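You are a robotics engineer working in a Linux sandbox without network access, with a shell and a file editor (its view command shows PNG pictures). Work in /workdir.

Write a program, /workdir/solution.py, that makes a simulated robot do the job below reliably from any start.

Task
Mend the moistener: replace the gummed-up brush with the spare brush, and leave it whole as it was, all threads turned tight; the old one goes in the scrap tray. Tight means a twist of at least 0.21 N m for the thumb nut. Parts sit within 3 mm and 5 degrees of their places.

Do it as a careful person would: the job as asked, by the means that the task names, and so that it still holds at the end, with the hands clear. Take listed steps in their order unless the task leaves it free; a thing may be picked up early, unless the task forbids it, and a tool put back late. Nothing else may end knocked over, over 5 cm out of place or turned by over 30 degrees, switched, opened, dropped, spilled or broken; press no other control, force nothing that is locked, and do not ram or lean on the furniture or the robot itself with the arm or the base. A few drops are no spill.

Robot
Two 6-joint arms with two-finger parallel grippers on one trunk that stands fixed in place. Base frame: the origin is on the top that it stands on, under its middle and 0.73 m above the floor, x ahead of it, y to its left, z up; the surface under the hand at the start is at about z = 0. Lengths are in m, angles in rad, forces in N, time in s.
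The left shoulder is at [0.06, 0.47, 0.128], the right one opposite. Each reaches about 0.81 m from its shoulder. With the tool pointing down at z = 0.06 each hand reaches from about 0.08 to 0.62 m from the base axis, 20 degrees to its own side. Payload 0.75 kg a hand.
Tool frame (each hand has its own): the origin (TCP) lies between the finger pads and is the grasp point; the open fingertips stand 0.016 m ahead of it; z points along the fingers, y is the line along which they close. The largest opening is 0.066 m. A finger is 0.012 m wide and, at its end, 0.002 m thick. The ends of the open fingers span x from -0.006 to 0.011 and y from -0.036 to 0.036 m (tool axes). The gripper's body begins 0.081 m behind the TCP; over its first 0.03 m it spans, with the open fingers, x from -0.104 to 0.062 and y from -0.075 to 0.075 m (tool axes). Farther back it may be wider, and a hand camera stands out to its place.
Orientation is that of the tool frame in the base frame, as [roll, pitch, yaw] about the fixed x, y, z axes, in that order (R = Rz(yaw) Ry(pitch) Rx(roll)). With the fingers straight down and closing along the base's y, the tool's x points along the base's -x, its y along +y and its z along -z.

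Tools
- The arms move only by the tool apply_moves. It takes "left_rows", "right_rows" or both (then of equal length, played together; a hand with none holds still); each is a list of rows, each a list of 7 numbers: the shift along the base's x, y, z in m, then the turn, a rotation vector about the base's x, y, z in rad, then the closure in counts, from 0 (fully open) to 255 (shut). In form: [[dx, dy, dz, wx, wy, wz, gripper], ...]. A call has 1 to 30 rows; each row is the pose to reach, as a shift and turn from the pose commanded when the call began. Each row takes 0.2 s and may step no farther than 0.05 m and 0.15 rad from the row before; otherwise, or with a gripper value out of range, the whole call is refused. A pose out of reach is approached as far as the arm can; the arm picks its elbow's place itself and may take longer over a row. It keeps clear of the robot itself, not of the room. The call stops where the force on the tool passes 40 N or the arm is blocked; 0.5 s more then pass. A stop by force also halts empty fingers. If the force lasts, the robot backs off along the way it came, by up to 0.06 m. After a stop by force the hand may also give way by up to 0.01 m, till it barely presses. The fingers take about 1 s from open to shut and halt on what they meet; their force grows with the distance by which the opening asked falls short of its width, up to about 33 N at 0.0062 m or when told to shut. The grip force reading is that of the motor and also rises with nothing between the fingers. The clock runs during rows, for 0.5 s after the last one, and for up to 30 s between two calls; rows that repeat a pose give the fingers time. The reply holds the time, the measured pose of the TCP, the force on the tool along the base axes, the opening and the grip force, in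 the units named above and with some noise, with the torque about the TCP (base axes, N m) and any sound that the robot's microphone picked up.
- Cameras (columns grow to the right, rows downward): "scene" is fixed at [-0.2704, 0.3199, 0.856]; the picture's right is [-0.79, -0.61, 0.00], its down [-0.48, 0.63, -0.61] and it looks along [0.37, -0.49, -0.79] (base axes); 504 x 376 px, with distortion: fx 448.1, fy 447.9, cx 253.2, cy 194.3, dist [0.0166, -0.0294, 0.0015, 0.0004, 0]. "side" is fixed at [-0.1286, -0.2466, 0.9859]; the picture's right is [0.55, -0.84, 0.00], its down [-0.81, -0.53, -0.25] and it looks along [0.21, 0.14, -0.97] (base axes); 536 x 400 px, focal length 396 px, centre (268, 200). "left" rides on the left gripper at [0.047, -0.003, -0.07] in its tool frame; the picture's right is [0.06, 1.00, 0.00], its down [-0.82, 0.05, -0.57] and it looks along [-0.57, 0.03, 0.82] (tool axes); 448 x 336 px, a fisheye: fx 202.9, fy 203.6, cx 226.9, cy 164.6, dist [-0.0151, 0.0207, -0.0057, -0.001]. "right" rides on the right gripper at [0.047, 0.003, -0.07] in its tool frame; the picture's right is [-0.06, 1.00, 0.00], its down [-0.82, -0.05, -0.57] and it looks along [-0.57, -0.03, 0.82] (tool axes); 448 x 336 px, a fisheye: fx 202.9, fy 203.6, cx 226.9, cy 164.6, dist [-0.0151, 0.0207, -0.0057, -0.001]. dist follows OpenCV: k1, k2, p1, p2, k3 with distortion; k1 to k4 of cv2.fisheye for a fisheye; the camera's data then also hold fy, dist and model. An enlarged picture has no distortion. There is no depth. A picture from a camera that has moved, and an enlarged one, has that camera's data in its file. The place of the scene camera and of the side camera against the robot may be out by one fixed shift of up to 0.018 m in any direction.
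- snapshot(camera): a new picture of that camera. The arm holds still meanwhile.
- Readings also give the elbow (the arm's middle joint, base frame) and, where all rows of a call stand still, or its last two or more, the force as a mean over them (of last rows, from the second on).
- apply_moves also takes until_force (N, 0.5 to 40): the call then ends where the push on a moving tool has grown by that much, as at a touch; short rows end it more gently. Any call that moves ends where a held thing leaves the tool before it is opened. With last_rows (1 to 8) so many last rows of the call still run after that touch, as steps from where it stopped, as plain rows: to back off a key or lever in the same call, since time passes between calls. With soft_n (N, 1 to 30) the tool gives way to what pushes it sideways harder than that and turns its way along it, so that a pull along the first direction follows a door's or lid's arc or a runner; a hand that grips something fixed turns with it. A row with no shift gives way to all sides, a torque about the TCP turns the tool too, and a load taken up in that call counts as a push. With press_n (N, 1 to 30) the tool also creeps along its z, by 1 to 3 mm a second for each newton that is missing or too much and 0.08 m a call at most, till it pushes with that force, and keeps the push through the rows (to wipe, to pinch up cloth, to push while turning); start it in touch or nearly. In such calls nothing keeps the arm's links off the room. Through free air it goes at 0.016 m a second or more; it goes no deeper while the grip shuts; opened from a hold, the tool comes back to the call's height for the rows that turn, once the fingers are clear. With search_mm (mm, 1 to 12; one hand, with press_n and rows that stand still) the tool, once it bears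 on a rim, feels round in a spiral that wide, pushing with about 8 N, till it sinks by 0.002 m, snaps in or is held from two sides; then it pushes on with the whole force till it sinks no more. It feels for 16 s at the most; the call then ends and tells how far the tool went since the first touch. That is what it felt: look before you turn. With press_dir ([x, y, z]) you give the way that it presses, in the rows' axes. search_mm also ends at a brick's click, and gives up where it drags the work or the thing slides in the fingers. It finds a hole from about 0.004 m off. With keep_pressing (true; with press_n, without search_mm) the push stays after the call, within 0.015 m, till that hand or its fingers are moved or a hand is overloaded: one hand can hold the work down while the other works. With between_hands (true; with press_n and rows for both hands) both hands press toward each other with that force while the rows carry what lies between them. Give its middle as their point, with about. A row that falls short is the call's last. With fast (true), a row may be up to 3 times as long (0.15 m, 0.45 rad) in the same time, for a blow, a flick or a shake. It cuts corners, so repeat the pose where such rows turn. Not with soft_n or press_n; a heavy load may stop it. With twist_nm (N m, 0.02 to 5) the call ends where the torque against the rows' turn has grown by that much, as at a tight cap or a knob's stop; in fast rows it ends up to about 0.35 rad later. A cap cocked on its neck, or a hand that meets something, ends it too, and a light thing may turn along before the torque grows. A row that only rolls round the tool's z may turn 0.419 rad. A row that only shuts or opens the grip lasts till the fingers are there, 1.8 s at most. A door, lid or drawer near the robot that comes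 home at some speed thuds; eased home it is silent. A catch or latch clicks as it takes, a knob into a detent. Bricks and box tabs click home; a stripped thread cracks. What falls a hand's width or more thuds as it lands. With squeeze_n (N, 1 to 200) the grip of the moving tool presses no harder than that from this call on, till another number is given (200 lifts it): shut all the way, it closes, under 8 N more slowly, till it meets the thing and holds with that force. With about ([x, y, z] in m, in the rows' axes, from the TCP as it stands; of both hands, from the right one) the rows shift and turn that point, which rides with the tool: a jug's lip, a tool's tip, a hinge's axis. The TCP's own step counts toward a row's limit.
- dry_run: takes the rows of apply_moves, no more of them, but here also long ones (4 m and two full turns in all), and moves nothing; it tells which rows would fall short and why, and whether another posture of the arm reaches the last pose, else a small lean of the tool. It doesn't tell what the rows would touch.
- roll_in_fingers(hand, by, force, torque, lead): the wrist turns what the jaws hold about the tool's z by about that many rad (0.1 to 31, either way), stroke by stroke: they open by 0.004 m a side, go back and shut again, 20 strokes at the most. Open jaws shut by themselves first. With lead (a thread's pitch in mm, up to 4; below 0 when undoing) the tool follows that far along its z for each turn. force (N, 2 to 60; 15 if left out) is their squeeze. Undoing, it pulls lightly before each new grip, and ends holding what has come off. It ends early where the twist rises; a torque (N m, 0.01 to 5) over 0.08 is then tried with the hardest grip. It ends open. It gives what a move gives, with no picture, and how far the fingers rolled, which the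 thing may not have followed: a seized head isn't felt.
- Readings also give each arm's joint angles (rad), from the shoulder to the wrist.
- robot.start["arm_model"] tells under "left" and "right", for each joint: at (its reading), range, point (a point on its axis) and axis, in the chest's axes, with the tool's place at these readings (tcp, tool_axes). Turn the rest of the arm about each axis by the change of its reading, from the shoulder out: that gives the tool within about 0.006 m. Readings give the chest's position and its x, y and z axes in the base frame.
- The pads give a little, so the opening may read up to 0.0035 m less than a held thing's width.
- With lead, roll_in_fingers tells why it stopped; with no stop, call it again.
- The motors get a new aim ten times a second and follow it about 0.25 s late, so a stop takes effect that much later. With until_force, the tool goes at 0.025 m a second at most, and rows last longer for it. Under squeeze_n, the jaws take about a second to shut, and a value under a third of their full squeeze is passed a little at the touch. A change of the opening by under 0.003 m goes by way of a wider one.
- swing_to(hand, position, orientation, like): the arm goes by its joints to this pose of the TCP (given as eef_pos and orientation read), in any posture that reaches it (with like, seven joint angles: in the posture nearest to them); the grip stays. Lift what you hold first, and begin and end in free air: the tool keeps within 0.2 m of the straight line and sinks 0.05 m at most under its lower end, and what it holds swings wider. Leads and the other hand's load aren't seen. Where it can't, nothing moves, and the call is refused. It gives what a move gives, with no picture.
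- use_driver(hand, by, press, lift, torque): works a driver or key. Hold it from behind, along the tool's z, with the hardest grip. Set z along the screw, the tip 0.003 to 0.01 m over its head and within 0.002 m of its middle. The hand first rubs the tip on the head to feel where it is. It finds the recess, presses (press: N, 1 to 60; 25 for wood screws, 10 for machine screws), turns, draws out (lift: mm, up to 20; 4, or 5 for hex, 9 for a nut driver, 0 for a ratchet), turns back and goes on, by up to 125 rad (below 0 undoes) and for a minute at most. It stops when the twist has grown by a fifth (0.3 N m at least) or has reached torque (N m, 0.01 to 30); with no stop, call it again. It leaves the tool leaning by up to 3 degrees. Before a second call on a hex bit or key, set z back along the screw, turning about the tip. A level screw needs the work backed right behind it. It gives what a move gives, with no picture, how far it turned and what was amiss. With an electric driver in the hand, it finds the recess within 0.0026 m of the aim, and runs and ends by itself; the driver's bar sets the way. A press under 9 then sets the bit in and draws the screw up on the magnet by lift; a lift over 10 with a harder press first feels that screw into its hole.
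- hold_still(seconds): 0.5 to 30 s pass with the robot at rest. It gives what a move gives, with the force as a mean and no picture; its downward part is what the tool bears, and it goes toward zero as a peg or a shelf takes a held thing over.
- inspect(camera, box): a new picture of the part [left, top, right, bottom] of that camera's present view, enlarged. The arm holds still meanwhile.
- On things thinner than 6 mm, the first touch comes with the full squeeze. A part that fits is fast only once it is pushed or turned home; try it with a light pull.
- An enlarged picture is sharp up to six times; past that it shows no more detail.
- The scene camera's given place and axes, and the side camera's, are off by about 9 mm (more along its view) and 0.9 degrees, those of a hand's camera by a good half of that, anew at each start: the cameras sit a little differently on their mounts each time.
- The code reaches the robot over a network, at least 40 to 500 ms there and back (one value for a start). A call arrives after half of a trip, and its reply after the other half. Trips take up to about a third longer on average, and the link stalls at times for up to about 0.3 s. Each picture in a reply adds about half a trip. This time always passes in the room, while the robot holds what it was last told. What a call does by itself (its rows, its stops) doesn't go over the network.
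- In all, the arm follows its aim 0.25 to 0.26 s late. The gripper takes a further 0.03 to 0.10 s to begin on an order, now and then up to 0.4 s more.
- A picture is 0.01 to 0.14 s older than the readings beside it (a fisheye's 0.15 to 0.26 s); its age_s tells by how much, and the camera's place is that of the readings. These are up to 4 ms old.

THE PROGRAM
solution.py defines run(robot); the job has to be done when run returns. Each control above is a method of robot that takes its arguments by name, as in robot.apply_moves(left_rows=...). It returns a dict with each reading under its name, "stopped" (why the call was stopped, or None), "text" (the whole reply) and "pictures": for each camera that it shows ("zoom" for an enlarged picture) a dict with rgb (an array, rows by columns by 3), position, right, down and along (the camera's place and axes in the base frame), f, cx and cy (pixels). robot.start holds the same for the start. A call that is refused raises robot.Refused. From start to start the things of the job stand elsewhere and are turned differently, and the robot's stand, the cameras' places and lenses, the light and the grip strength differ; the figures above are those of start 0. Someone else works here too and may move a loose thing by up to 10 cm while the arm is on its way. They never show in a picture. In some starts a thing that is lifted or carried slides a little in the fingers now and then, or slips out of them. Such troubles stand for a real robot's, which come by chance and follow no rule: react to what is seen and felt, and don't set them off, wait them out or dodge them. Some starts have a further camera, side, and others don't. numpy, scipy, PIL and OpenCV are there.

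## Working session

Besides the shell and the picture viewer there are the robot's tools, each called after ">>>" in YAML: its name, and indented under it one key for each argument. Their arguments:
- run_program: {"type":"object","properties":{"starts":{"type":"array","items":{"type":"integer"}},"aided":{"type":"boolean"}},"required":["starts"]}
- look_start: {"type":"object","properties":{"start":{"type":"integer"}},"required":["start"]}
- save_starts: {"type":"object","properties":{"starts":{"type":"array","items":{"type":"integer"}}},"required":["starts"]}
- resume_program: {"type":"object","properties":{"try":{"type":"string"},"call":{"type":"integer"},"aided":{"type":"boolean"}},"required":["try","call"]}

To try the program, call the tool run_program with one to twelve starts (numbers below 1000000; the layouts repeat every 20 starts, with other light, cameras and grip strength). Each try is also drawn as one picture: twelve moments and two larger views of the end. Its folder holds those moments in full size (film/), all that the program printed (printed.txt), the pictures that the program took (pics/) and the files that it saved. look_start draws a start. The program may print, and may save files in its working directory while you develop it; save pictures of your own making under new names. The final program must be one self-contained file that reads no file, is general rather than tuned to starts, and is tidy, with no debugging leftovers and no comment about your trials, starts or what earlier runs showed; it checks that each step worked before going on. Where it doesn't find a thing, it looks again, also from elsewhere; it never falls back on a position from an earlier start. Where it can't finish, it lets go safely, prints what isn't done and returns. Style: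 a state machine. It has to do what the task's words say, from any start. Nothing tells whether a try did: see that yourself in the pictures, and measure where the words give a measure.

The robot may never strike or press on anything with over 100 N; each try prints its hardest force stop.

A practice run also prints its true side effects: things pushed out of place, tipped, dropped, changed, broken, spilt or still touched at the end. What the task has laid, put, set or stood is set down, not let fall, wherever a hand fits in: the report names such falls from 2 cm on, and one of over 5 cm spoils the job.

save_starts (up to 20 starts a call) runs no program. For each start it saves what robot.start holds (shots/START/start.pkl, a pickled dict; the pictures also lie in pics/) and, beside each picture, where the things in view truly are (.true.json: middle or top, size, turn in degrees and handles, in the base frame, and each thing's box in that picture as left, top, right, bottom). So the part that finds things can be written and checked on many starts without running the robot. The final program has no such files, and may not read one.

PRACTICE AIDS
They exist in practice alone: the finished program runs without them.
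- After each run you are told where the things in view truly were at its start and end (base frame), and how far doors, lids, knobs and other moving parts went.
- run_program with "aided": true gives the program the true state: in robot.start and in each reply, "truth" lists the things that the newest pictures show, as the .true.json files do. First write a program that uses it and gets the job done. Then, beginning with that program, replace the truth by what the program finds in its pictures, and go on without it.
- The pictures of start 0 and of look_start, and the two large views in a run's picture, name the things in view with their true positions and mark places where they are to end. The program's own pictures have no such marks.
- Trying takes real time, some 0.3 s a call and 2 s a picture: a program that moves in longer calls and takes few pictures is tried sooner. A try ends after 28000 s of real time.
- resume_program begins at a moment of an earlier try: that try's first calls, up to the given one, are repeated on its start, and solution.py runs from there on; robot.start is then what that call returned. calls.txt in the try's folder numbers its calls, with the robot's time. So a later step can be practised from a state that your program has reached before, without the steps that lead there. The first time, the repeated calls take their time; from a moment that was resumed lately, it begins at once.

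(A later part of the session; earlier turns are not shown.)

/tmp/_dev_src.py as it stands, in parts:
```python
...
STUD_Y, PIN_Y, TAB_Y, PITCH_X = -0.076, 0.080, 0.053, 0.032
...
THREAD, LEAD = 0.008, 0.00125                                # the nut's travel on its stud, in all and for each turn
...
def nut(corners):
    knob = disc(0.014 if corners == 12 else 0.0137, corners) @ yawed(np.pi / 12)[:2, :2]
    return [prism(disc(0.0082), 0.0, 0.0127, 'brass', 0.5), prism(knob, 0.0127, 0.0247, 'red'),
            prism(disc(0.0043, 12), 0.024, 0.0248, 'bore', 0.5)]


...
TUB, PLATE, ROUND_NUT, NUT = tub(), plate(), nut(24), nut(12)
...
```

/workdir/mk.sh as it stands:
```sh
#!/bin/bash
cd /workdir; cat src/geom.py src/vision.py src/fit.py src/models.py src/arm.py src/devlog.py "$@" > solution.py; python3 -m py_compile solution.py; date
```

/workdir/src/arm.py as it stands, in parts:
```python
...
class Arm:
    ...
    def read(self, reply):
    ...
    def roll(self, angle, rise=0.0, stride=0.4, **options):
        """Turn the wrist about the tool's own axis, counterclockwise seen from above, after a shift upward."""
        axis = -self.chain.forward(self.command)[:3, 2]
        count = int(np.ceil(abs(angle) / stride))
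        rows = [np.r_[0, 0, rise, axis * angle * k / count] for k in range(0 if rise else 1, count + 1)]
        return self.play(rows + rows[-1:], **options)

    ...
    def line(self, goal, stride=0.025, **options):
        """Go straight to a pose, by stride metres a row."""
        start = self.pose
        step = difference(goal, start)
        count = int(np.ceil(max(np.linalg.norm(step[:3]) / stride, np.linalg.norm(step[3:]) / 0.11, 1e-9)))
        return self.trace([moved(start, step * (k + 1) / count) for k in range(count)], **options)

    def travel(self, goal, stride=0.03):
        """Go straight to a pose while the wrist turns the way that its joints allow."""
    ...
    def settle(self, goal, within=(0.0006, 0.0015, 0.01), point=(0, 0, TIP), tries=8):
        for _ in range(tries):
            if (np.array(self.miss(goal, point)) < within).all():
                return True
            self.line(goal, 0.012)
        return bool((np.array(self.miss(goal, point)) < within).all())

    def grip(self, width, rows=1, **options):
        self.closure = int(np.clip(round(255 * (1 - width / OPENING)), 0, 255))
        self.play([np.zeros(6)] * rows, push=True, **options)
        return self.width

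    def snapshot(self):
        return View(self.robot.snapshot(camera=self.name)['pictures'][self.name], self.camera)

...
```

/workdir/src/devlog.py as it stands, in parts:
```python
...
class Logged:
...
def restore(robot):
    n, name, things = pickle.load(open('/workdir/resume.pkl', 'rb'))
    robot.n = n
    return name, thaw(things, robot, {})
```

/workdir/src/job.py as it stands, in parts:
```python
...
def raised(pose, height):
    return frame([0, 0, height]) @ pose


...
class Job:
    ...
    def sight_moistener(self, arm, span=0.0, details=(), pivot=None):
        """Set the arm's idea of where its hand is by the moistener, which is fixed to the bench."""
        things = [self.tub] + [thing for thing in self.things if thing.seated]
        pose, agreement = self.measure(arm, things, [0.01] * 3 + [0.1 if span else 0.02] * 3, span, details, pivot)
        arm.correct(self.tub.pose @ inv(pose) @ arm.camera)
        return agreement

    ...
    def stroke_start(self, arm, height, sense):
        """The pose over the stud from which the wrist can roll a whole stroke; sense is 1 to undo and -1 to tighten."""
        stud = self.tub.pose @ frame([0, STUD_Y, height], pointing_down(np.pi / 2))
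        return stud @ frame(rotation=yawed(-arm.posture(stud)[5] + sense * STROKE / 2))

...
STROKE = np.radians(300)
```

```bash
cd /workdir && cat src/job.py
```

```text
# ---------------------------------------------------------------- the job

def raised(pose, height):
    return frame([0, 0, height]) @ pose


def hand_pose(point, heading, lean=0.0):
    """The hand with its fingertips' middle at a point, facing heading and leaning so that the tips lead."""
    return frame(point, pointing_down(heading) @ rot([0, -lean, 0])) @ frame([-PAD_X, 0, -TIP])


def corners(solids):
    return np.vstack([solid.corners for solid in solids])


def box(centre, radius):
    return np.asarray(centre) + radius * np.vstack([np.eye(3), -np.eye(3)])


class Thing:
    """A thing on the bench, in the moistener (where seat is its place) or in a hand (where grasp is)."""

    def __init__(self, name, solids, pivot, pose=None, seat=None):
        self.name, self.solids, self.pivot = name, solids, np.array(pivot, float)
        self.pose, self.seat, self.seated = pose, seat, seat is not None
        self.arm = self.grasp = None


class Job:
    def __init__(self, robot):
        self.robot = robot
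        self.left, self.right = Arm(robot, 'left'), Arm(robot, 'right')
        self.tub = Thing('moistener', TUB, (0, 0, 0.04))
        self.plate = Thing('keeper plate', PLATE, (0, 0.02, 0.005), seat=frame([0, 0, PLATE_Z]))
        self.nut = Thing('thumb nut', ROUND_NUT, (0, 0, 0.02), seat=frame([0, STUD_Y, NUT_Z]))
        self.old = Thing('gummed-up brush', GUMMED_BRUSH, (0, 0, 0.04), seat=frame([0, 0, POCKET_Z]))
        self.spare = Thing('spare brush', CLEAN_BRUSH, (0, 0, 0.04))
        self.others = [Thing('clean brush', CLEAN_BRUSH, (0, 0, 0.04), seat=frame([k * PITCH_X, 0, POCKET_Z])) for k in (-1, 1)]
        self.stand = Thing('brush stand', STAND, (0, 0, 0.02))
        self.tray = Thing('scrap tray', TRAY, (0, 0, 0.02))
        self.things = [self.tub, self.plate, self.nut, self.old, self.spare, self.stand, self.tray] + self.others

    # ---- seeing

    def where(self, thing):
        if thing.arm is not None:
            return thing.arm.pose @ thing.grasp
        return self.tub.pose @ thing.seat if thing.seated else thing.pose

    def measure(self, arm, things, doubt, span=0.0, details=(), pivot=None):
        """Pose of the first of some things that keep together, as the arm's camera sees it, and how well it fits."""
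        guess, to_camera = self.where(things[0]), inv(arm.camera)
        pivot = things[0].pivot if pivot is None else pivot
        solids = things[0].solids + [s for t in things[1:] for s in placed(t.solids, inv(guess) @ self.where(t))]
        scene = [arm.fingers()] + [(t.solids, to_camera @ self.where(t)) for t in self.things
                                   if t not in things and self.where(t) is not None]
        prior, views = to_camera @ guess, [arm.snapshot()]
        starts = [prior] + (seek(views[0], solids, prior, span, (-0.06, 0, 0.06), pivot=pivot) if span else [])
        pose = max((refine(views, solids, start, lambda _: scene, doubt, (8, 6, 4, 3) if span else (6, 4, 3), pivot=pivot)
                    for start in starts), key=lambda fit: fit[1])[0]
        views += [arm.zoom(apply(pose, points)) for points in [corners(solids), *details]]
        pose, agreement = refine(views, solids, pose, lambda _: scene, doubt, (4, 3, 2), None if span else prior, pivot)
        print('   saw', things[0].name, '%.2f' % agreement, (difference(arm.camera @ pose @ frame(pivot), guess @ frame(pivot)) * 1000).round(1))  # DEV
        return arm.camera @ pose, agreement

    def sight_moistener(self, arm, span=0.0, details=(), pivot=None):
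        """Set the arm's idea of where its hand is by the moistener, which is fixed to the bench."""
        things = [self.tub] + [thing for thing in self.things if thing.seated]
        pose, agreement = self.measure(arm, things, [0.01] * 3 + [0.1 if span else 0.02] * 3, span, details, pivot)
        arm.correct(self.tub.pose @ inv(pose) @ arm.camera)
        return agreement

    def sight_held(self, thing):
        pose, agreement = self.measure(thing.arm, [thing], [0.003] * 3 + [0.03] * 3)
        thing.grasp = inv(thing.arm.pose) @ pose
        return agreement

    def sight_loose(self, arm, thing, span=0.0):
        things = [thing] + ([self.stand] if thing is self.spare else [])
        pose, agreement = self.measure(arm, things, [0.01] * 3 + [0.02, 0.02, 0.1], span)
        change = pose @ inv(thing.pose)
        for thing in things:
            thing.pose = change @ thing.pose
        return agreement

    # ---- moving

    def hardship(self, arm, pose):
        """How ill a pose suits an arm: near the end of its reach or of its wrist's roll, or near the trunk."""
        joints = arm.posture(pose)
        if joints is None:
            return np.inf
        body = apply(pose, [[-0.1, 0, -0.09], [0.06, 0, -0.09], [0, 0.075, -0.06], [0, -0.075, -0.06]])
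        return (4 * max(0.7 - joints[2], 0) + 2 * max(abs(joints[5]) - 2.5, 0) + 0.02 * abs(joints[5])
                + 40 * max(0.09 - np.linalg.norm(body[:, :2], axis=1).min(), 0))

    def choose(self, holds, places, arms=None):
        """The arm and the hold, given in the thing's axes with a cost, that suit all the thing's places best."""
        options = [(cost + max(self.hardship(arm, raised(place @ hold, height)) for place in places for height in (0, 0.085)), arm, hold)
                   for arm in arms or (self.left, self.right) for hold, cost in holds]
        cost, arm, hold = min(options, key=lambda option: option[0])
        if not np.isfinite(cost):
            raise Trouble('no hand reaches')
        print('   chose', arm.name, round(cost, 2), hold[:3, 0].round(2))  # DEV
        return arm, hold

    def cross(self, arm, goal, height=0.15):
        """Rise, cross the bench over everything on it, and come down to a pose."""
        if arm.pose[2, 3] < height - 0.01:
            arm.line(raised(arm.pose, height - arm.pose[2, 3]))
        arm.travel(raised(goal, max(height - goal[2, 3], 0)))
        if goal[2, 3] < height:
            arm.line(goal)

    def rest(self, arm):
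        side = 1 if arm is self.left else -1
        self.cross(arm, hand_pose([0.24, side * 0.36, 0.22], -side * 0.6))

    def lower(self, arm, goal, point, step=0.004):
        """Sink step by step to a pose, keeping a point of the hand in line; returns the height left when it goes no further."""
        left, stalls = (apply(arm.pose, point) - apply(goal, point))[2], 0
        while left > 0.0007 and stalls < 3:
            arm.line(raised(goal, max(left - step, 0)), step)
            now = (apply(arm.pose, point) - apply(goal, point))[2]
            print('      lower %.1f' % (now * 1000), ((apply(arm.pose, point) - apply(goal, point))[:2] * 1000).round(1), arm.force, arm.reply['stopped'] or '')  # DEV
            stalls = stalls + 1 if left - now < 0.25 * min(step, left) else 0
            left = now
        return left

    def set_down(self, thing, pose, opening):
        arm = thing.arm
        goal = pose @ inv(thing.grasp)
        arm.line(raised(goal, 0.035))
        arm.line(raised(goal, 0.02), 0.008)
        arm.line(raised(goal, -0.015), 0.004, until_force=6)
        self.let_go(thing, opening)

    def let_go(self, thing, opening):
        arm = thing.arm
        thing.pose, thing.arm = self.where(thing), None
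        arm.grip(opening)
        arm.line(arm.pose @ frame([0, 0, -0.045]), 0.012)

    def grab(self, arm, thing, hold, opening):
        for height, span in ((0.075, 0.03), (0.04, 0.0)):
            goal = self.where(thing) @ hold @ frame([0, 0, -height])
            if span:
                self.cross(arm, goal)
                arm.grip(opening)
            else:
                arm.line(goal, 0.012)
            self.sight_moistener(arm, span) if thing.seated else self.sight_loose(arm, thing, span)
        goal = self.where(thing) @ hold
        arm.settle(goal @ frame([0, 0, -0.034]), (0.001, 0.004, 0.015), tries=4)
        arm.line(goal @ frame([0, 0, -0.012]), 0.008)
        arm.settle(goal, (0.001, 0.002, 0.015), tries=4)
        arm.grip(0.0)
        thing.grasp, thing.arm, thing.seated = inv(arm.pose) @ self.where(thing), arm, False
        print('   grabbed', thing.name, arm.width)  # DEV

    def lift(self, thing, height):
        arm = thing.arm
        start = arm.pose
        for level in (0.008, 0.025, height):
            arm.line(raised(start, level), 0.008)

    # ---- states

    def survey(self):
        T = {t['name']: t for c in ('scene', 'side', 'left', 'right') for t in self.robot.snapshot(camera=c)['truth']}  # DEV
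        at = lambda name, z: frame([*T[name]['centre'][:2], z], yawed(np.radians(T[name]['yaw'] + 90)))  # DEV
        self.tub.pose, self.tray.pose = at('keeper plate', 0), at('scrap tray', 0)  # DEV
        self.spare.pose, self.stand.pose = at('spare brush', STAND_Z), at('spare brush', 0)  # DEV
        self.spare.seat = self.old.seat
        for arm in (self.left, self.right):
            self.rest(arm)
            arm.calibrate()
        return 'undo_nut'

    def stroke_start(self, arm, height, sense):
        """The pose over the stud from which the wrist can roll a whole stroke; sense is 1 to undo and -1 to tighten."""
        stud = self.tub.pose @ frame([0, STUD_Y, height], pointing_down(np.pi / 2))
        return stud @ frame(rotation=yawed(-arm.posture(stud)[5] + sense * STROKE / 2))

    def undo_nut(self):
        arm = self.right
        self.cross(arm, self.tub.pose @ frame([0, STUD_Y + 0.02, 0.17], pointing_down(np.pi / 2)))
        self.sight_moistener(arm, 0.03)
        arm.travel(self.stroke_start(arm, 0.11, 1))
        self.sight_moistener(arm, pivot=(0, STUD_Y, 0.05))
        risen = 0.0
        while risen < THREAD + 0.0002:
            arm.grip(0.04)
            if risen:
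                arm.roll(-STROKE)
            arm.settle(self.stroke_start(arm, 0.074 + risen, 1), (0.001, 0.0015, 0.015), tries=4)
            arm.grip(0.0)
            arm.roll(STROKE, push=True)
            risen += LEAD * STROKE / (2 * np.pi)
        self.nut.grasp = inv(arm.pose) @ frame([*arm.pose[:2, 3], NUT_Z + risen], arm.pose[:3, :3] @ pointing_down(0).T)
        self.nut.arm, self.nut.seated, self.nut.solids = arm, False, NUT
        self.lift(self.nut, 0.045)
        self.sight_held(self.nut)
        return 'park_nut'

    def park_nut(self):
        arm = self.nut.arm
        spot = frame([0.2, -0.3, 0] if np.linalg.norm(self.stand.pose[:2, 3] - [0.2, -0.3]) > 0.14 else [0.3, -0.45, 0], yawed(0.9))  # DEV
        self.cross(arm, raised(spot @ inv(self.nut.grasp), 0.06))
        self.set_down(self.nut, spot, 0.045)
        self.rest(arm)
        return 'take_plate'

    def plate_holds(self):
        return [(hand_pose([0, TAB_Y, 0.015], heading), 0.0) for heading in (0, np.pi)]

    def brush_holds(self):
        return [(hand_pose([0, -np.sin(heading) * lean * 0.03, 0.039], heading, lean), lean)
                for heading in (np.pi / 2, -np.pi / 2) for lean in (0, 0.12, 0.24, 0.36)]

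    def take_plate(self):
        arm, hold = self.choose(self.plate_holds(), [self.where(self.plate)])
        self.grab(arm, self.plate, hold, 0.019)
        self.lift(self.plate, 0.06)
        self.sight_held(self.plate)
        self.plate_arm = arm
        return 'park_plate'

    def park_plate(self):
        arm = self.plate.arm
        spot = frame([0.33, 0.48, 0] if arm is self.left else [0.4, -0.5, 0])  # DEV
        self.cross(arm, raised(spot @ inv(self.plate.grasp), 0.06))
        self.set_down(self.plate, spot, 0.03)
        if arm is self.right:
            self.rest(arm)
        return 'take_old'

    def take_old(self):
        arm, hold = self.choose(self.brush_holds(), [self.where(self.old), self.tray.pose])
        self.grab(arm, self.old, hold, 0.02)
        self.lift(self.old, 0.085)
        self.sight_held(self.old)
        return 'scrap_old'

    def scrap_old(self):
        arm = self.old.arm
        self.cross(arm, raised(self.tray.pose @ inv(self.old.grasp), 0.09))
        self.sight_loose(arm, self.tray, 0.03)
        self.set_down(self.old, raised(self.tray.pose, FLOOR_Z), 0.03)
        self.rest(arm)
        return 'take_spare'

    def take_spare(self):
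        arm, hold = self.choose(self.brush_holds(), [self.where(self.spare), self.tub.pose @ self.spare.seat])
        self.grab(arm, self.spare, hold, 0.03)
        self.lift(self.spare, 0.06)
        self.sight_held(self.spare)
        return 'seat_spare'

    def seat(self, thing, levels, point, details=()):
        """Bring a held thing down on its seat, looking again at each of the levels over it."""
        arm = thing.arm
        goal = lambda: self.tub.pose @ thing.seat @ inv(thing.grasp)
        self.cross(arm, raised(goal(), levels[0]))
        for level in levels:
            if level != levels[0]:
                arm.line(raised(goal(), level + 0.008), 0.012)
                if self.lower(arm, raised(goal(), level), apply(thing.grasp, point)) > 0.003:
                    break
            self.sight_moistener(arm, 0.02 if level == levels[0] else 0.0, details if level == levels[0] else (), apply(thing.seat, point))
            self.sight_held(thing)
            arm.settle(raised(goal(), level - 0.002), (0.0007, 0.003, 0.012), apply(thing.grasp, point), 4)
            print('      truth', level, [(t['centre'], t['yaw'], t['tilt']) for t in self.robot.snapshot(camera=arm.name)['truth'] if t['name'] == thing.name], (self.where(thing) @ frame([0, 0, 0.036 if thing is self.spare else 0.018 if thing is self.plate else 0.0125]))[:3, 3])  # DEV
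        return goal()

    def seat_spare(self):
        goal = self.seat(self.spare, (0.08, 0.034), (0, 0, 0))
        left = self.lower(self.spare.arm, raised(goal, -0.003), self.spare.grasp[:3, 3])
        arm = self.spare.arm
        self.let_go(self.spare, 0.02)
        self.spare.seated = True
        self.rest(arm)
        return 'fetch_plate'

    def fetch_plate(self):
        arm, hold = self.choose(self.plate_holds(), [self.where(self.plate), self.tub.pose @ self.plate.seat], [self.plate_arm])
        self.grab(arm, self.plate, hold, 0.03)
        self.lift(self.plate, 0.06)
        self.sight_held(self.plate)
        return 'seat_plate'

    def seat_plate(self):
        goal = self.seat(self.plate, (0.075, 0.052), (0, 0, 0))
        left = self.lower(self.plate.arm, raised(goal, -0.003), self.plate.grasp[:3, 3])
        arm = self.plate.arm
        self.let_go(self.plate, 0.019)
        self.plate.seated = True
        if arm is self.left:
            self.rest(arm)
        return 'fetch_nut'

    def fetch_nut(self):
        arm = self.right
        self.nut.solids = ROUND_NUT
        self.nut.pose = frame(self.nut.pose[:3, 3], yawed(0.9))
        hold = frame([0, 0, 0.032], pointing_down(0))
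        self.grab(arm, self.nut, hold, 0.045)
        self.nut.solids = NUT
        self.lift(self.nut, 0.06)
        self.sight_held(self.nut)
        return 'seat_nut'

    def seat_nut(self):
        arm = self.nut.arm
        self.nut.seat = frame([0, STUD_Y, NUT_Z + THREAD], yawed(np.pi / 2))
        goal = self.seat(self.nut, (0.06, 0.038), (0, 0, 0), [box((0, STUD_Y, 0.05), 0.015)])
        left = self.lower(arm, raised(goal, -0.003), self.nut.grasp[:3, 3])
        return 'tighten'

    def tighten(self):
        return None


STROKE = np.radians(300)
```

View /workdir/start0/pics/000_scene.png

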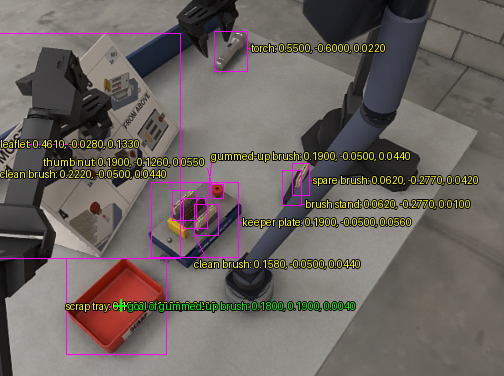

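```bash
cd /workdir && ls runs/011_start2 runs/012_start2 | head -80; cat runs/011_start2/printed.txt | head -150; cat showlog.py; cat exp8.py | head -50
```

```text
runs/011_start2:
calls.txt
cp_000_survey.pkl
cp_012_undo_nut.pkl
cp_074_park_nut.pkl
cp_086_take_plate.pkl
cp_105_park_plate.pkl
cp_115_take_old.pkl
cp_141_scrap_old.pkl
cp_153_take_spare.pkl
cp_173_seat_spare.pkl
cp_207_fetch_plate.pkl
cp_231_seat_plate.pkl
cp_268_fetch_nut.pkl
cp_288_seat_nut.pkl
cp_324_tighten.pkl
film
film.png
log.pkl
pics
printed.txt
solution.py

runs/012_start2:
calls.txt
film
film.png
log.pkl
pics
printed.txt
solution.py
== checkpoint 0 survey
   TRUTH [('spare ', [0.358, -0.159, 0.042], -76.0, 0), ('keeper', [0.24, 0.05, 0.056], -90.0, 0), ('thumb ', [0.24, -0.026, 0.055], -90.0, 0), ('gummed', [0.24, 0.05, 0.044], -90.0, 0)]
== checkpoint 12 undo_nut
   saw moistener 0.76 [-12.8  -5.3   6.4  33.3 106.5 -19.3]
   saw moistener 0.87 [-0.1  1.3 -0.3 -6.4 14.9  8.9]
   saw thumb nut 0.73 [ 0.3  0.  -0.9 28.9  4.5 73.3]
   TRUTH [('spare ', [0.358, -0.159, 0.042], -76.0, 0), ('keeper', [0.24, 0.05, 0.056], -90.0, 0), ('thumb ', [0.239, -0.026, 0.112], 144.0, 1), ('gummed', [0.24, 0.05, 0.044], -90.0, 0)]
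== checkpoint 74 park_nut
   TRUTH [('spare ', [0.358, -0.159, 0.042], -76.0, 0), ('keeper', [0.24, 0.05, 0.056], -90.0, 0), ('thumb ', [0.193, -0.3, 0.013], -24.0, 0), ('gummed', [0.24, 0.05, 0.044], -90.0, 0)]
== checkpoint 86 take_plate
   chose left 0.02 [-1.  0.  0.]
   saw moistener 0.89 [  7.9  11.8  -4.7  51.4 -15.2  24.8]
   saw moistener 0.84 [ 0.3 -0.1  0.8  0.5  7.5 -3. ]
   grabbed keeper plate 0.0115
   saw keeper plate 0.47 [ -0.8  -2.   -5.   23.1 -31.5   1.7]
   TRUTH [('spare ', [0.358, -0.159, 0.042], -76.0, 0), ('keeper', [0.24, 0.05, 0.056], -90.0, 0), ('thumb ', [0.193, -0.3, 0.013], -24.0, 0), ('gummed', [0.24, 0.05, 0.044], -90.0, 0)]
== checkpoint 105 park_plate
   TRUTH [('spare ', [0.358, -0.159, 0.042], -76.0, 0), ('keeper', [0.24, 0.05, 0.056], -90.0, 0), ('thumb ', [0.193, -0.3, 0.013], -24.0, 0), ('gummed', [0.24, 0.05, 0.044], -90.0, 0)]
== checkpoint 115 take_old
   chose left 0.01 [-0.  1.  0.]
   saw moistener 0.44 [ -0.2  -5.    2.2 -32.5   2.4  -0.6]
   saw moistener 0.47 [-0.6 -0.9 -1.4 26.1 -2.7 -0.6]
   grabbed gummed-up brush 0.0118
   saw gummed-up brush 0.61 [  0.1  -0.6   2.6 -17.9  -8.2   1.1]
   TRUTH [('spare ', [0.358, -0.159, 0.042], -76.0, 0), ('keeper', [0.241, 0.051, 0.143], -90.0, 0), ('thumb ', [0.193, -0.3, 0.013], -24.0, 0), ('gummed', [0.24, 0.052, 0.131], -90.0, 0)]
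== checkpoint 141 scrap_old
   saw scrap tray 0.67 [-1.6  3.8 -8.8  5.3 12.   1.6]
   TRUTH [('spare ', [0.358, -0.159, 0.042], -76.0, 0), ('keeper', [0.236, 0.295, 0.058], -89.0, 0), ('thumb ', [0.193, -0.3, 0.013], -24.0, 0), ('gummed', [0.235, 0.295, 0.04], -89.0, 1)]
== checkpoint 153 take_spare
   chose right 0.14 [-0.   -0.99 -0.12]
   saw spare brush 0.83 [ 3.8  1.8 -1.7 -5.8 -4.1 -5.5]
   saw spare brush 0.88 [-0.8  0.6  0.3  1.9 -1.4  2. ]
   grabbed spare brush 0.0119
   saw spare brush 0.77 [-0.3  0.7 -0.4 15.9  6.7 -0. ]
   TRUTH [('spare ', [0.358, -0.158, 0.103], -76.0, 0), ('keeper', [0.236, 0.295, 0.058], -89.0, 0), ('thumb ', [0.193, -0.3, 0.013], -24.0, 0), ('gummed', [0.235, 0.295, 0.04], -89.0, 1)]
== checkpoint 173 seat_spare
   saw moistener 0.78 [ -0.1   0.8   1.4   6.2 -12.5  -4.5]
   saw spare brush 0.68 [-0.1  0.8 -2.6  6.7 -5.   1.3]
      truth 0.08 [([0.24, 0.05, 0.125], -90.0, 1)] [0.24   0.0506 0.1218]
      lower 2.2 [-0.5 -2. ] [1.6 4.1 4.3] 
      lower -0.0 [ 0.6 -0.6] [0.5 1.5 2.6] 
   saw moistener 0.46 [ 0.6  4.2 -1.5 30.6  7.9  0.4]
   saw spare brush 0.65 [ 0.   0.2  0.  23.1 -3.3  0.5]
      truth 0.034 [([0.241, 0.05, 0.075], -90.0, 1)] [0.2402 0.0504 0.0737]
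      lower 24.7 [-0.7 -2. ] [-1.6 -6.5  0.2] 
      lower 21.0 [-0.4 -1. ] [2.6 5.5 3.3] 
      lower 15.8 [-0.7  0.6] [ 5.1 10.1  1.8] 
      lower 9.8 [-1.   0.7] [-2.3 -3.3  2.4] 
      lower 5.4 [-1.6  1.3] [0.3 6.3 3.7] 
      lower 1.5 [-1.2  1.1] [-0.3  4.9  5. ] 
      lower 0.4 [-1.2  0.9] [ 2.2 12.2 12. ] 
   TRUTH [('spare ', [0.24, 0.049, 0.044], -90.0, 0), ('keeper', [0.236, 0.295, 0.058], -89.0, 0), ('thumb ', [0.193, -0.3, 0.013], -24.0, 0), ('gummed', [0.235, 0.295, 0.04], -89.0, 1)]
== checkpoint 207 fetch_plate
   chose left 0.02 [-1.  0.  0.]
   saw keeper plate 0.04 [  16.2  -32.5   16.1 -163.5 -104.2  -90.4]
   saw keeper plate 0.04 [ -1.9  -0.1   0.3   1.   -2.5 -15.2]
   grabbed keeper plate 0.0
   saw keeper plate 0.05 [ 0.1 -0.1  0.1 -0.1  0.1  0.5]
   TRUTH [('spare ', [0.24, 0.049, 0.044], -90.0, 0), ('keeper', [0.236, 0.295, 0.058], -89.0, 0), ('thumb ', [0.193, -0.3, 0.013], -24.0, 0), ('gummed', [0.235, 0.295, 0.04], -89.0, 1)]
== checkpoint 231 seat_plate
   saw moistener 0.83 [  0.4   4.8  -3.   10.  -11.5   2.2]
   saw keeper plate 0.45 [ -0.3  -0.   -2.9  12.9 -12.    2.2]
      truth 0.075 [([0.236, 0.295, 0.058], -89.0, 0)] [0.2412 0.0514 0.1272]
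      lower 4.2 [-0.2 -1.4] [ 0.8 -2.   4.9] 
      lower -2.2 [-0.7  0.2] [ 1.3 -3.2  4.1] 
   saw moistener 0.79 [ 0.2  0.2  0.5 -6.  -4.6  2. ]
   saw keeper plate 0.42 [ 0.2  0.3  3.6  2.8 -2.9  5.5]
      truth 0.052 [([0.236, 0.295, 0.058], -89.0, 0)] [0.2396 0.0499 0.1089]
      lower 49.5 [-0.4  1.1] [ 2.5 -6.2  3.9] 
      lower 42.5 [-0.4  1.3] [-0.4 -1.2  4.5] 
      lower 36.8 [0.8 0.3] [ 1.2 -3.4  4.1] 
      lower 31.1 [0.9 0. ] [ 1.6 -2.7  5.2] 
      lower 25.2 [0.3 0.1] [ 0.8 -2.2  4.6] 
      lower 18.9 [-0.1  0.6] [ 1.6 -1.9  5.1] 
      lower 12.9 [-0.4  1.1] [ 2.4 -2.9  5.3] 
      lower 6.8 [-1.6  0.4] [ 0.5 -0.8  4.6] 
      lower 1.1 [-0.3  0. ] [ 0.6 -3.   4.3] 
      lower -0.3 [0.6 0.1] [ 1.3 -3.7  5.6] 
   TRUTH [('spare ', [0.24, 0.049, 0.044], -90.0, 0), ('keeper', [0.236, 0.295, 0.058], -89.0, 0), ('thumb ', [0.193, -0.3, 0.013], -24.0, 0), ('gummed', [0.235, 0.295, 0.04], -89.0, 1)]
== checkpoint 268 fetch_nut
   saw thumb nut 0.47 [  3.   -1.6   9.5  -1.8 -32.6 105.5]
   saw thumb nut 0.39 [ 0.6  2.2 -1.7 -4.  -9.7  8.2]
   grabbed thumb nut 0.0267
   saw thumb nut 0.75 [  2.4   3.   -1.8 -23.2  53.9 -79.5]
   TRUTH [('spare ', [0.24, 0.049, 0.044], -90.0, 0), ('keeper', [0.236, 0.295, 0.058], -89.0, 0), ('thumb ', [0.196, -0.298, 0.072], -23.0, 1), ('gummed', [0.235, 0.295, 0.04], -89.0, 1)]
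== checkpoint 288 seat_nut
   saw moistener 0.55 [  2.5  -2.    1.2 -17.2   5.9   5.5]
   saw thumb nut 0.65 [-0.  -0.   0.  16.4  0.7 -5.9]
      truth 0.06 [([0.242, -0.026, 0.121], 15.0, 1)] [ 0.2408 -0.0237  0.121 ]
      lower 4.6 [-0.6 -0.6] [0.4 2.8 1.4] 
      lower -4.9 [-1.  -2.4] [0.4 2.1 5. ] 
   saw moistener 0.61 [-0.5  1.8 -2.3  0.3  3.5 -1.9]
   saw thumb nut 0.66 [  0.1  -0.2   0.4 -20.3  -0.3  -6.3]
      truth 0.038 [([0.241, -0.026, 0.096], 15.0, 1)] [ 0.2403 -0.0258  0.0984]
      lower 36.2 [-0.5  0.5] [2.3 2.3 1.4] 
      lower 33.0 [-0.2  0.2] [0.6 1.4 4.1] 
      lower 29.6 [-0.3 -0. ] [0.8 1.3 4.6] 
      lower 25.0 [-0.6 -0.9] [-0.7  0.5  4. ] 
      lower 19.6 [ 0.5 -0.5] [-0.4  1.9  4.5] 
      lower 15.5 [ 0.5 -1.3] [ 2.3  0.9 11.2] 
      lower 10.2 [-1.   0.8] [0.4 2.8 4.3] 
      lower 5.1 [-1.3  1.5] [1.5 3.4 6.5] 
      lower 5.0 [-1.4  1.7] [ 1.4  7.2 16.9] 
      lower 4.9 [-1.4  1.9] [-0.6  4.2 20.8] 
      lower 4.9 [-1.4  1.9] [-2.9  4.5 22.2] 
   TRUTH [('spare ', [0.24, 0.049, 0.044], -90.0, 0), ('keeper', [0.236, 0.295, 0.058], -89.0, 0), ('thumb ', [0.24, -0.026, 0.062], 14.0, 0), ('gummed', [0.235, 0.295, 0.04], -89.0, 1)]
== checkpoint 324 tighten
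   TRUTH [('spare ', [0.24, 0.049, 0.044], -90.0, 0), ('keeper', [0.236, 0.295, 0.058], -89.0, 0), ('thumb ', [0.24, -0.026, 0.062], 14.0, 0), ('gummed', [0.235, 0.295, 0.04], -89.0, 1)]
import sys
from dev import *
run,a,b=sys.argv[1],int(sys.argv[2]),int(sys.argv[3])
L=readlog(run)
off=int(sys.argv[4]) if len(sys.argv)>4 else 0
for i,(name,k,r) in enumerate(L):
    if not a<=i+off<=b: continue
    if name=='apply_moves':
        s='left' if 'left_rows' in k else 'right'; rows=np.array(k[s+'_rows'])
        print(i+off,s,len(rows),(rows[-1,:6]*1000).round(),rows[-1,6],{x:y for x,y in k.items() if 'rows' not in x},'| t',r['t'],r[s+'_eef_pos'],'F',r[s+'_force'],'M',r[s+'_moment'],'w',r[s+'_gripper_width'],r[s+'_grip_force'],r['stopped'] or '',{x:y for x,y in r.items() if 'sound' in x or 'heard' in x or 'micro' in x} or '')
    else: print(i+off,name,k,[(t['name'][:6],t['centre'],t['tilt']) for t in r.get('truth',[]) if t['name'][:4] in sys.argv[5:]])

def run(robot):
    robot = Logged(robot)
    state, job = restore(robot)
    arm, hold = job.choose(job.plate_holds(), [job.where(job.plate)])
    job.grab(arm, job.plate, hold, 0.019)
    start=arm.pose
    for h in (0.008,0.025,0.035,0.045,0.055,0.065,0.075):
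        arm.line(raised(start,h),0.008)
        print(h,arm.pose[2,3]-start[2,3],arm.width,arm.reply['stopped'],[(t['centre'],t['tilt'],t['foot_top_z']) for t in robot.snapshot(camera='left')['truth'] if t['name']=='keeper plate'])
    for k in range(6):
        arm.line(raised(start,0.075+0.03*(k%2)),0.008)
        print(arm.pose[2,3]-start[2,3],arm.width,arm.reply['stopped'],[(t['centre'],t['tilt'],t['foot_top_z']) for t in robot.snapshot(camera='left')['truth'] if t['name']=='keeper plate'])
```

```bash
cd /workdir && sed -i 's/raise Trouble/raise Setback/' src/job.py && cp runs/011_start2/cp_324_tighten.pkl resume.pkl && cat > exp9.py <<'EOF'

def run(robot):
    robot = Logged(robot)
    state, job = restore(robot)
    arm = job.right
    for a in (job.left, job.right): a.least_width = 0.0
    def truth():
        return [(t['centre'], t['yaw'], t['tilt']) for t in robot.snapshot(camera='right')['truth'] if t['name']=='thumb nut']
    arm.grip(0.04)
    job.nut.arm=None; job.nut.seated=True
    arm.line(raised(arm.pose,0.03),0.01)
    arm.travel(job.stroke_start(arm,0.11,-1))
    job.nut.solids=ROUND_NUT
    job.sight_moistener(arm, pivot=(0, STUD_Y, 0.05))
    print(truth())
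    sunk=0.0
    for k in range(9):
        arm.grip(0.04)
        if k: arm.roll(STROKE)
        arm.settle(job.stroke_start(arm,0.082-sunk,-1),(0.001,0.0015,0.015),tries=4)
        arm.grip(0.0, squeeze_n=10)
        j0=arm.joints[5]
        r=arm.roll(-STROKE, rise=-0.002, push=True, twist_nm=0.12)
        print(k, 'turned', arm.joints[5]-j0, r['stopped'], r['right_moment'], r['right_force'], arm.width, r['right_grip_force'], truth())
        print(r['text'])
        sunk+=LEAD*STROKE/(2*np.pi)
        if r['stopped']: break
EOF
./mk.sh src/job.py exp9.py
```

```text
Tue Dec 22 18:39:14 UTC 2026
```

>>> resume_program:
  try: "011_start2"
  call: 324
  aided: true

```text
start 2: the program ran to its end; ended at 476 s after 66 calls; force stops 0; side effects: wet nut is still touched; picture: runs/013_start2/film.png
truly, at the start (base frame, m): clean brush middle [0.208, 0.05, 0.044], turned -90.0 degrees; spare brush middle [0.358, -0.159, 0.042], turned -76.0 degrees; clean brush middle [0.272, 0.05, 0.044], turned -90.0 degrees; keeper plate middle [0.24, 0.05, 0.056], turned -90.0 degrees; thumb nut middle [0.24, -0.026, 0.055], turned -90.0 degrees; gummed-up brush middle [0.24, 0.05, 0.044], turned -90.0 degrees; wet scrap top [0.23, 0.29, 0.004], turned -90.0 degrees; brush stand middle [0.358, -0.159, 0.01], turned -76.0 degrees; scrap tray middle [0.23, 0.29, 0.02], turned -90.0 degrees; leaflet middle [0.589, -0.022, 0.133], turned -80.0 degrees
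truly, at the end (base frame, m): clean brush middle [0.208, 0.05, 0.044], turned -90.0 degrees; spare brush middle [0.24, 0.049, 0.044], turned -90.0 degrees; clean brush middle [0.272, 0.05, 0.044], turned -90.0 degrees; keeper plate middle [0.329, 0.487, 0.018], turned -90.0 degrees; thumb nut middle [0.24, -0.026, 0.055], turned 7.0 degrees; gummed-up brush middle [0.231, 0.295, 0.04], turned -90.0 degrees; wet scrap top [0.23, 0.29, 0.004], turned -90.0 degrees; brush stand middle [0.358, -0.159, 0.01], turned -76.0 degrees; scrap tray middle [0.23, 0.29, 0.02], turned -90.0 degrees; leaflet middle [0.589, -0.022, 0.133], turned -80.0 degrees
8, 0.5155, 0.4216]
right_eef_pos: [0.2392, -0.0319, 0.0841]
right_orientation: [-3.041, -0.042, 1.628]
right_force: [2.0, 3.2, -0.7]
right_moment: [-0.25, 0.31, 0.06]
right_gripper_width: 0.0275
right_grip_force: 8.1
right_joint angles: [1.136, 0.466, 0.0, 1.4, 0.115, 1.29, 2.615]
right_elbow: [0.138, -0.2998, 0.3672]
right joints allow a turn about the tool's z of: [0.349, -5.585]
chest position: [-0.0001, 0.0001, 0.1278]
chest axes: [[1.0, 0.0, 0.0], [0.0, 1.0, 0.0], [0.0, 0.0, 1.0]]
6 turned 5.225058509833963 None [-0.25, 0.28, 0.06] [-0.5, -0.1, 6.4] 0.0272 9.6 [([0.24, -0.026, 0.055], 98.0, 0)]
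t: 465.3
left_eef_pos: [0.2404, 0.371, 0.2605]
left_orientation: [3.119, -0.005, 2.592]
left_force: [0.8, -0.4, 0.0]
left_moment: [0.0, -0.01, 0.0]
left_gripper_width: 0.0191
left_grip_force: 0.2
left_joint angles: [0.524, -0.496, 0.0, 1.934, -0.023, 1.71, -0.031]
left_elbow: [-0.0158, 0.5155, 0.4216]
right_eef_pos: [0.2389, -0.0305, 0.0817]
right_orientation: [-3.035, -0.042, 1.635]
right_force: [-0.5, -0.1, 6.4]
right_moment: [-0.25, 0.28, 0.06]
right_gripper_width: 0.0272
right_grip_force: 9.6
right_joint angles: [1.136, 0.475, 0.0, 1.393, 0.117, 1.29, 2.608]
right_elbow: [0.1368, -0.2967, 0.3708]
right joints allow a turn about the tool's z of: [0.349, -5.585]
chest position: [-0.0001, 0.0001, 0.1278]
chest axes: [[1.0, 0.0, 0.0], [0.0, 1.0, 0.0], [0.0, 0.0, 1.0]]
7 turned 2.4333865721802317 stopped in row 9 (right hand): the torque grew by the amount asked; the commanded pose is now the measured one [-0.1, 0.08, -0.15] [-0.3, -0.7, 1.1] 0.0277 9.7 [([0.24, -0.026, 0.055], 7.0, 0)]
t: 475.9
left_eef_pos: [0.2404, 0.3711, 0.2605]
left_orientation: [3.119, -0.005, 2.592]
left_force: [1.1, -0.1, 0.6]
left_moment: [0.01, -0.04, 0.0]
left_gripper_width: 0.0191
left_grip_force: 0.0
left_joint angles: [0.524, -0.497, 0.0, 1.934, -0.023, 1.71, -0.031]
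left_elbow: [-0.0158, 0.5155, 0.4216]
right_eef_pos: [0.2385, -0.0341, 0.0788]
right_orientation: [3.028, -0.01, -1.85]
right_force: [-0.3, -0.7, 1.1]
right_moment: [-0.1, 0.08, -0.15]
right_gripper_width: 0.0277
right_grip_force: 9.7
right_joint angles: [1.136, 0.475, 0.0, 1.403, 0.113, 1.295, -0.188]
right_elbow: [0.1372, -0.2985, 0.3672]
right joints allow a turn about the tool's z of: [3.142, -2.793]
chest position: [-0.0001, 0.0001, 0.1278]
chest axes: [[1.0, 0.0, 0.0], [0.0, 1.0, 0.0], [0.0, 0.0, 1.0]]
stopped in row 9 (right hand): the torque grew by the amount asked; the commanded pose is now the measured one
```

```bash
cd /workdir; grep -E "turned|^\[|saw" runs/013_start2/printed.txt; python3 showlog.py 013_start2 324 400 324 thum | tail -40
```

```text
   saw moistener 0.67 [ -1.8  -0.7   2.5 -28.  -12.3  -1.8]
[([0.24, -0.026, 0.062], 15.0, 0)]
0 turned 5.226646774936543 None [-0.21, 0.26, 0.07] [4.3, 8.3, 0.2] 0.0269 8.2 [([0.24, -0.026, 0.061], 78.0, 0)]
1 turned 5.220646996448416 None [-0.32, 0.18, 0.08] [1.9, 1.8, 10.7] 0.0267 8.9 [([0.24, -0.026, 0.06], 140.0, 0)]
2 turned 5.2290920040165805 None [0.15, 0.19, 0.01] [0.4, 0.6, -5.1] 0.0273 8.1 [([0.24, -0.026, 0.059], -160.0, 0)]
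3 turned 5.221124577359658 None [-0.28, 0.09, 0.08] [1.7, 0.5, 7.1] 0.0273 8.8 [([0.24, -0.026, 0.058], -97.0, 0)]
4 turned 5.226810211487541 None [-0.39, 0.16, 0.13] [1.0, 0.9, 11.5] 0.0272 8.9 [([0.24, -0.026, 0.057], -30.0, 0)]
5 turned 5.233063454798838 None [-0.25, 0.31, 0.06] [2.0, 3.2, -0.7] 0.0275 8.1 [([0.24, -0.026, 0.056], 37.0, 0)]
6 turned 5.225058509833963 None [-0.25, 0.28, 0.06] [-0.5, -0.1, 6.4] 0.0272 9.6 [([0.24, -0.026, 0.055], 98.0, 0)]
7 turned 2.4333865721802317 stopped in row 9 (right hand): the torque grew by the amount asked; the commanded pose is now the measured one [-0.1, 0.08, -0.15] [-0.3, -0.7, 1.1] 0.0277 9.7 [([0.24, -0.026, 0.055], 7.0, 0)]Traceback (most recent call last):
  File "/workdir/showlog.py", line 4, in <module>
    L=readlog(run)
  File "/workdir/dev.py", line 11, in readlog
    with open(run+'/log.pkl','rb') as f:
         ~~~~^^^^^^^^^^^^^^^^^^^^^
FileNotFoundError: [Errno 2] No such file or directory: '013_start2/log.pkl'
```

```bash
cd /workdir && tail -3 runs/013_start2/calls.txt; cat > exp10.py <<'EOF'

def run(robot):
    robot = Logged(robot)
    state, job = restore(robot)
    arm = job.right
    for a in (job.left, job.right): a.least_width = 0.0
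    arm.read(robot.start); arm.command=arm.joints+arm.SAG; arm.trail=np.zeros(6)
    def truth():
        return [(t['centre'], t['yaw'], t['tilt']) for t in robot.snapshot(camera='right')['truth'] if t['name']=='thumb nut']
    def show(tag, r):
        print(tag, 'q6 %.3f cmd %.3f'%(arm.joints[5], arm.command[5]), r['stopped'], r['right_moment'], r['right_force'], arm.width, r['right_grip_force'], [l for l in r['text'].split('\n') if not l.startswith(('left','right','chest','t:'))])
    arm.grip(0.04)
    arm.grip(0.0, squeeze_n=200)
    show('grip', arm.reply); print(truth())
    for k in range(30):
        r=arm.roll(-0.025, push=True)
        show(k, r)
        if k%4==3: print(truth())
    print(truth())
EOF
./mk.sh src/job.py exp10.py
```

```text
388 472.8 s apply_moves
389 475.9 s apply_moves
390 476.1 s snapshot
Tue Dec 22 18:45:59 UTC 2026
```

>>> resume_program:
  try: "013_start2"
  call: 390
  aided: true

```text
start 2: the program ran to its end; ended at 511 s after 41 calls; force stops 0; side effects: wet nut is still touched; picture: runs/014_start2/film.png
truly, at the start (base frame, m): clean brush middle [0.208, 0.05, 0.044], turned -90.0 degrees; spare brush middle [0.358, -0.159, 0.042], turned -76.0 degrees; clean brush middle [0.272, 0.05, 0.044], turned -90.0 degrees; keeper plate middle [0.24, 0.05, 0.056], turned -90.0 degrees; thumb nut middle [0.24, -0.026, 0.055], turned -90.0 degrees; gummed-up brush middle [0.24, 0.05, 0.044], turned -90.0 degrees; wet scrap top [0.23, 0.29, 0.004], turned -90.0 degrees; brush stand middle [0.358, -0.159, 0.01], turned -76.0 degrees; scrap tray middle [0.23, 0.29, 0.02], turned -90.0 degrees; leaflet middle [0.589, -0.022, 0.133], turned -80.0 degrees
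truly, at the end (base frame, m): clean brush middle [0.208, 0.05, 0.044], turned -90.0 degrees; spare brush middle [0.24, 0.049, 0.044], turned -90.0 degrees; clean brush middle [0.272, 0.05, 0.044], turned -90.0 degrees; keeper plate middle [0.329, 0.487, 0.018], turned -90.0 degrees; thumb nut middle [0.24, -0.026, 0.055], turned -2.0 degrees; gummed-up brush middle [0.231, 0.295, 0.04], turned -90.0 degrees; wet scrap top [0.23, 0.29, 0.004], turned -90.0 degrees; brush stand middle [0.358, -0.159, 0.01], turned -76.0 degrees; scrap tray middle [0.23, 0.29, 0.02], turned -90.0 degrees; leaflet middle [0.589, -0.022, 0.133], turned -80.0 degrees
3.0 []
2 q6 -0.154 cmd -0.118 None [0.35, 0.13, 0.29] [-1.9, -5.8, 0.2] 0.0267 33.3 []
3 q6 -0.130 cmd -0.093 None [0.34, 0.09, 0.31] [-1.9, -5.8, 0.5] 0.0267 32.9 []
[([0.24, -0.026, 0.055], 3.0, 0)]
4 q6 -0.106 cmd -0.068 None [0.37, 0.11, 0.33] [-2.0, -6.3, -0.3] 0.0267 33.1 []
5 q6 -0.087 cmd -0.043 None [0.4, 0.1, 0.3] [-0.9, -7.2, -0.6] 0.0267 33.1 []
6 q6 -0.060 cmd -0.018 None [0.13, 0.19, 0.37] [-0.5, -1.1, 0.5] 0.0267 32.9 []
7 q6 -0.030 cmd 0.007 None [0.15, 0.2, 0.37] [-0.2, -2.7, -0.7] 0.0267 33.1 []
[([0.24, -0.026, 0.055], -2.0, 0)]
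8 q6 -0.019 cmd 0.032 None [0.28, 0.09, 0.4] [-0.7, -3.9, 0.5] 0.0267 32.5 []
9 q6 0.007 cmd 0.057 None [0.1, 0.06, 0.5] [0.7, -1.3, 1.8] 0.0265 33.1 []
10 q6 0.036 cmd 0.082 None [0.22, -0.02, 0.39] [-2.1, -6.4, -0.1] 0.0265 32.8 []
11 q6 0.053 cmd 0.107 None [0.26, 0.18, 0.51] [0.1, 0.0, 5.0] 0.0264 32.9 []
[([0.24, -0.026, 0.055], -2.0, 0)]
12 q6 0.075 cmd 0.132 None [-0.2, 0.28, 0.61] [2.4, 2.3, 5.5] 0.0264 32.7 []
13 q6 0.102 cmd 0.157 None [-0.38, 0.13, 0.56] [3.4, 5.6, 8.1] 0.0261 32.8 []
14 q6 0.132 cmd 0.182 None [0.28, -0.13, 0.38] [-5.7, -9.6, 0.3] 0.0261 33.5 []
15 q6 0.157 cmd 0.207 None [0.19, 0.19, 0.47] [-0.3, -3.2, 4.5] 0.0261 32.2 []
[([0.24, -0.026, 0.055], -2.0, 0)]
16 q6 0.181 cmd 0.232 None [0.2, 0.14, 0.53] [-1.1, -3.9, 3.5] 0.0261 32.9 []
17 q6 0.203 cmd 0.257 None [0.2, 0.16, 0.52] [-1.1, -3.9, 4.8] 0.0261 33.3 []
18 q6 0.235 cmd 0.282 None [0.39, 0.14, 0.43] [-2.4, -9.0, 2.2] 0.0258 32.8 []
19 q6 0.252 cmd 0.307 None [0.41, 0.17, 0.59] [-5.6, -13.8, 0.7] 0.0254 33.1 []
[([0.24, -0.026, 0.055], -2.0, 0)]
20 q6 0.271 cmd 0.332 None [0.34, 0.09, 0.66] [-5.4, -12.6, -0.3] 0.0254 33.2 []
21 q6 0.306 cmd 0.357 None [-0.28, 0.25, 0.57] [-0.6, -2.6, 8.5] 0.0254 32.8 []
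22 q6 0.327 cmd 0.382 None [-0.31, 0.26, 0.52] [-2.3, -4.2, 5.1] 0.0253 32.6 []
23 q6 0.353 cmd 0.407 None [0.06, 0.24, 0.47] [-4.0, -9.7, 4.1] 0.0253 32.5 []
[([0.24, -0.026, 0.055], -2.0, 0)]
24 q6 0.385 cmd 0.432 None [0.22, 0.28, 0.43] [-3.9, -9.8, 4.5] 0.0249 33.6 []
25 q6 0.403 cmd 0.457 None [0.08, 0.02, 0.47] [-4.5, -8.0, 5.1] 0.0248 32.7 []
26 q6 0.435 cmd 0.482 None [0.42, 0.09, 0.33] [-8.4, -16.3, 0.6] 0.0245 33.1 []
27 q6 0.446 cmd 0.507 None [0.01, 0.17, 0.58] [-4.2, -7.1, 4.9] 0.0245 33.3 []
[([0.24, -0.026, 0.055], -2.0, 0)]
28 q6 0.475 cmd 0.532 None [0.0, 0.31, 0.53] [-5.4, -9.1, 2.2] 0.0246 32.7 []
29 q6 0.496 cmd 0.557 None [0.05, 0.29, 0.64] [-8.1, -16.0, -0.4] 0.0246 32.7 []
[([0.24, -0.026, 0.055], -2.0, 0)]
```

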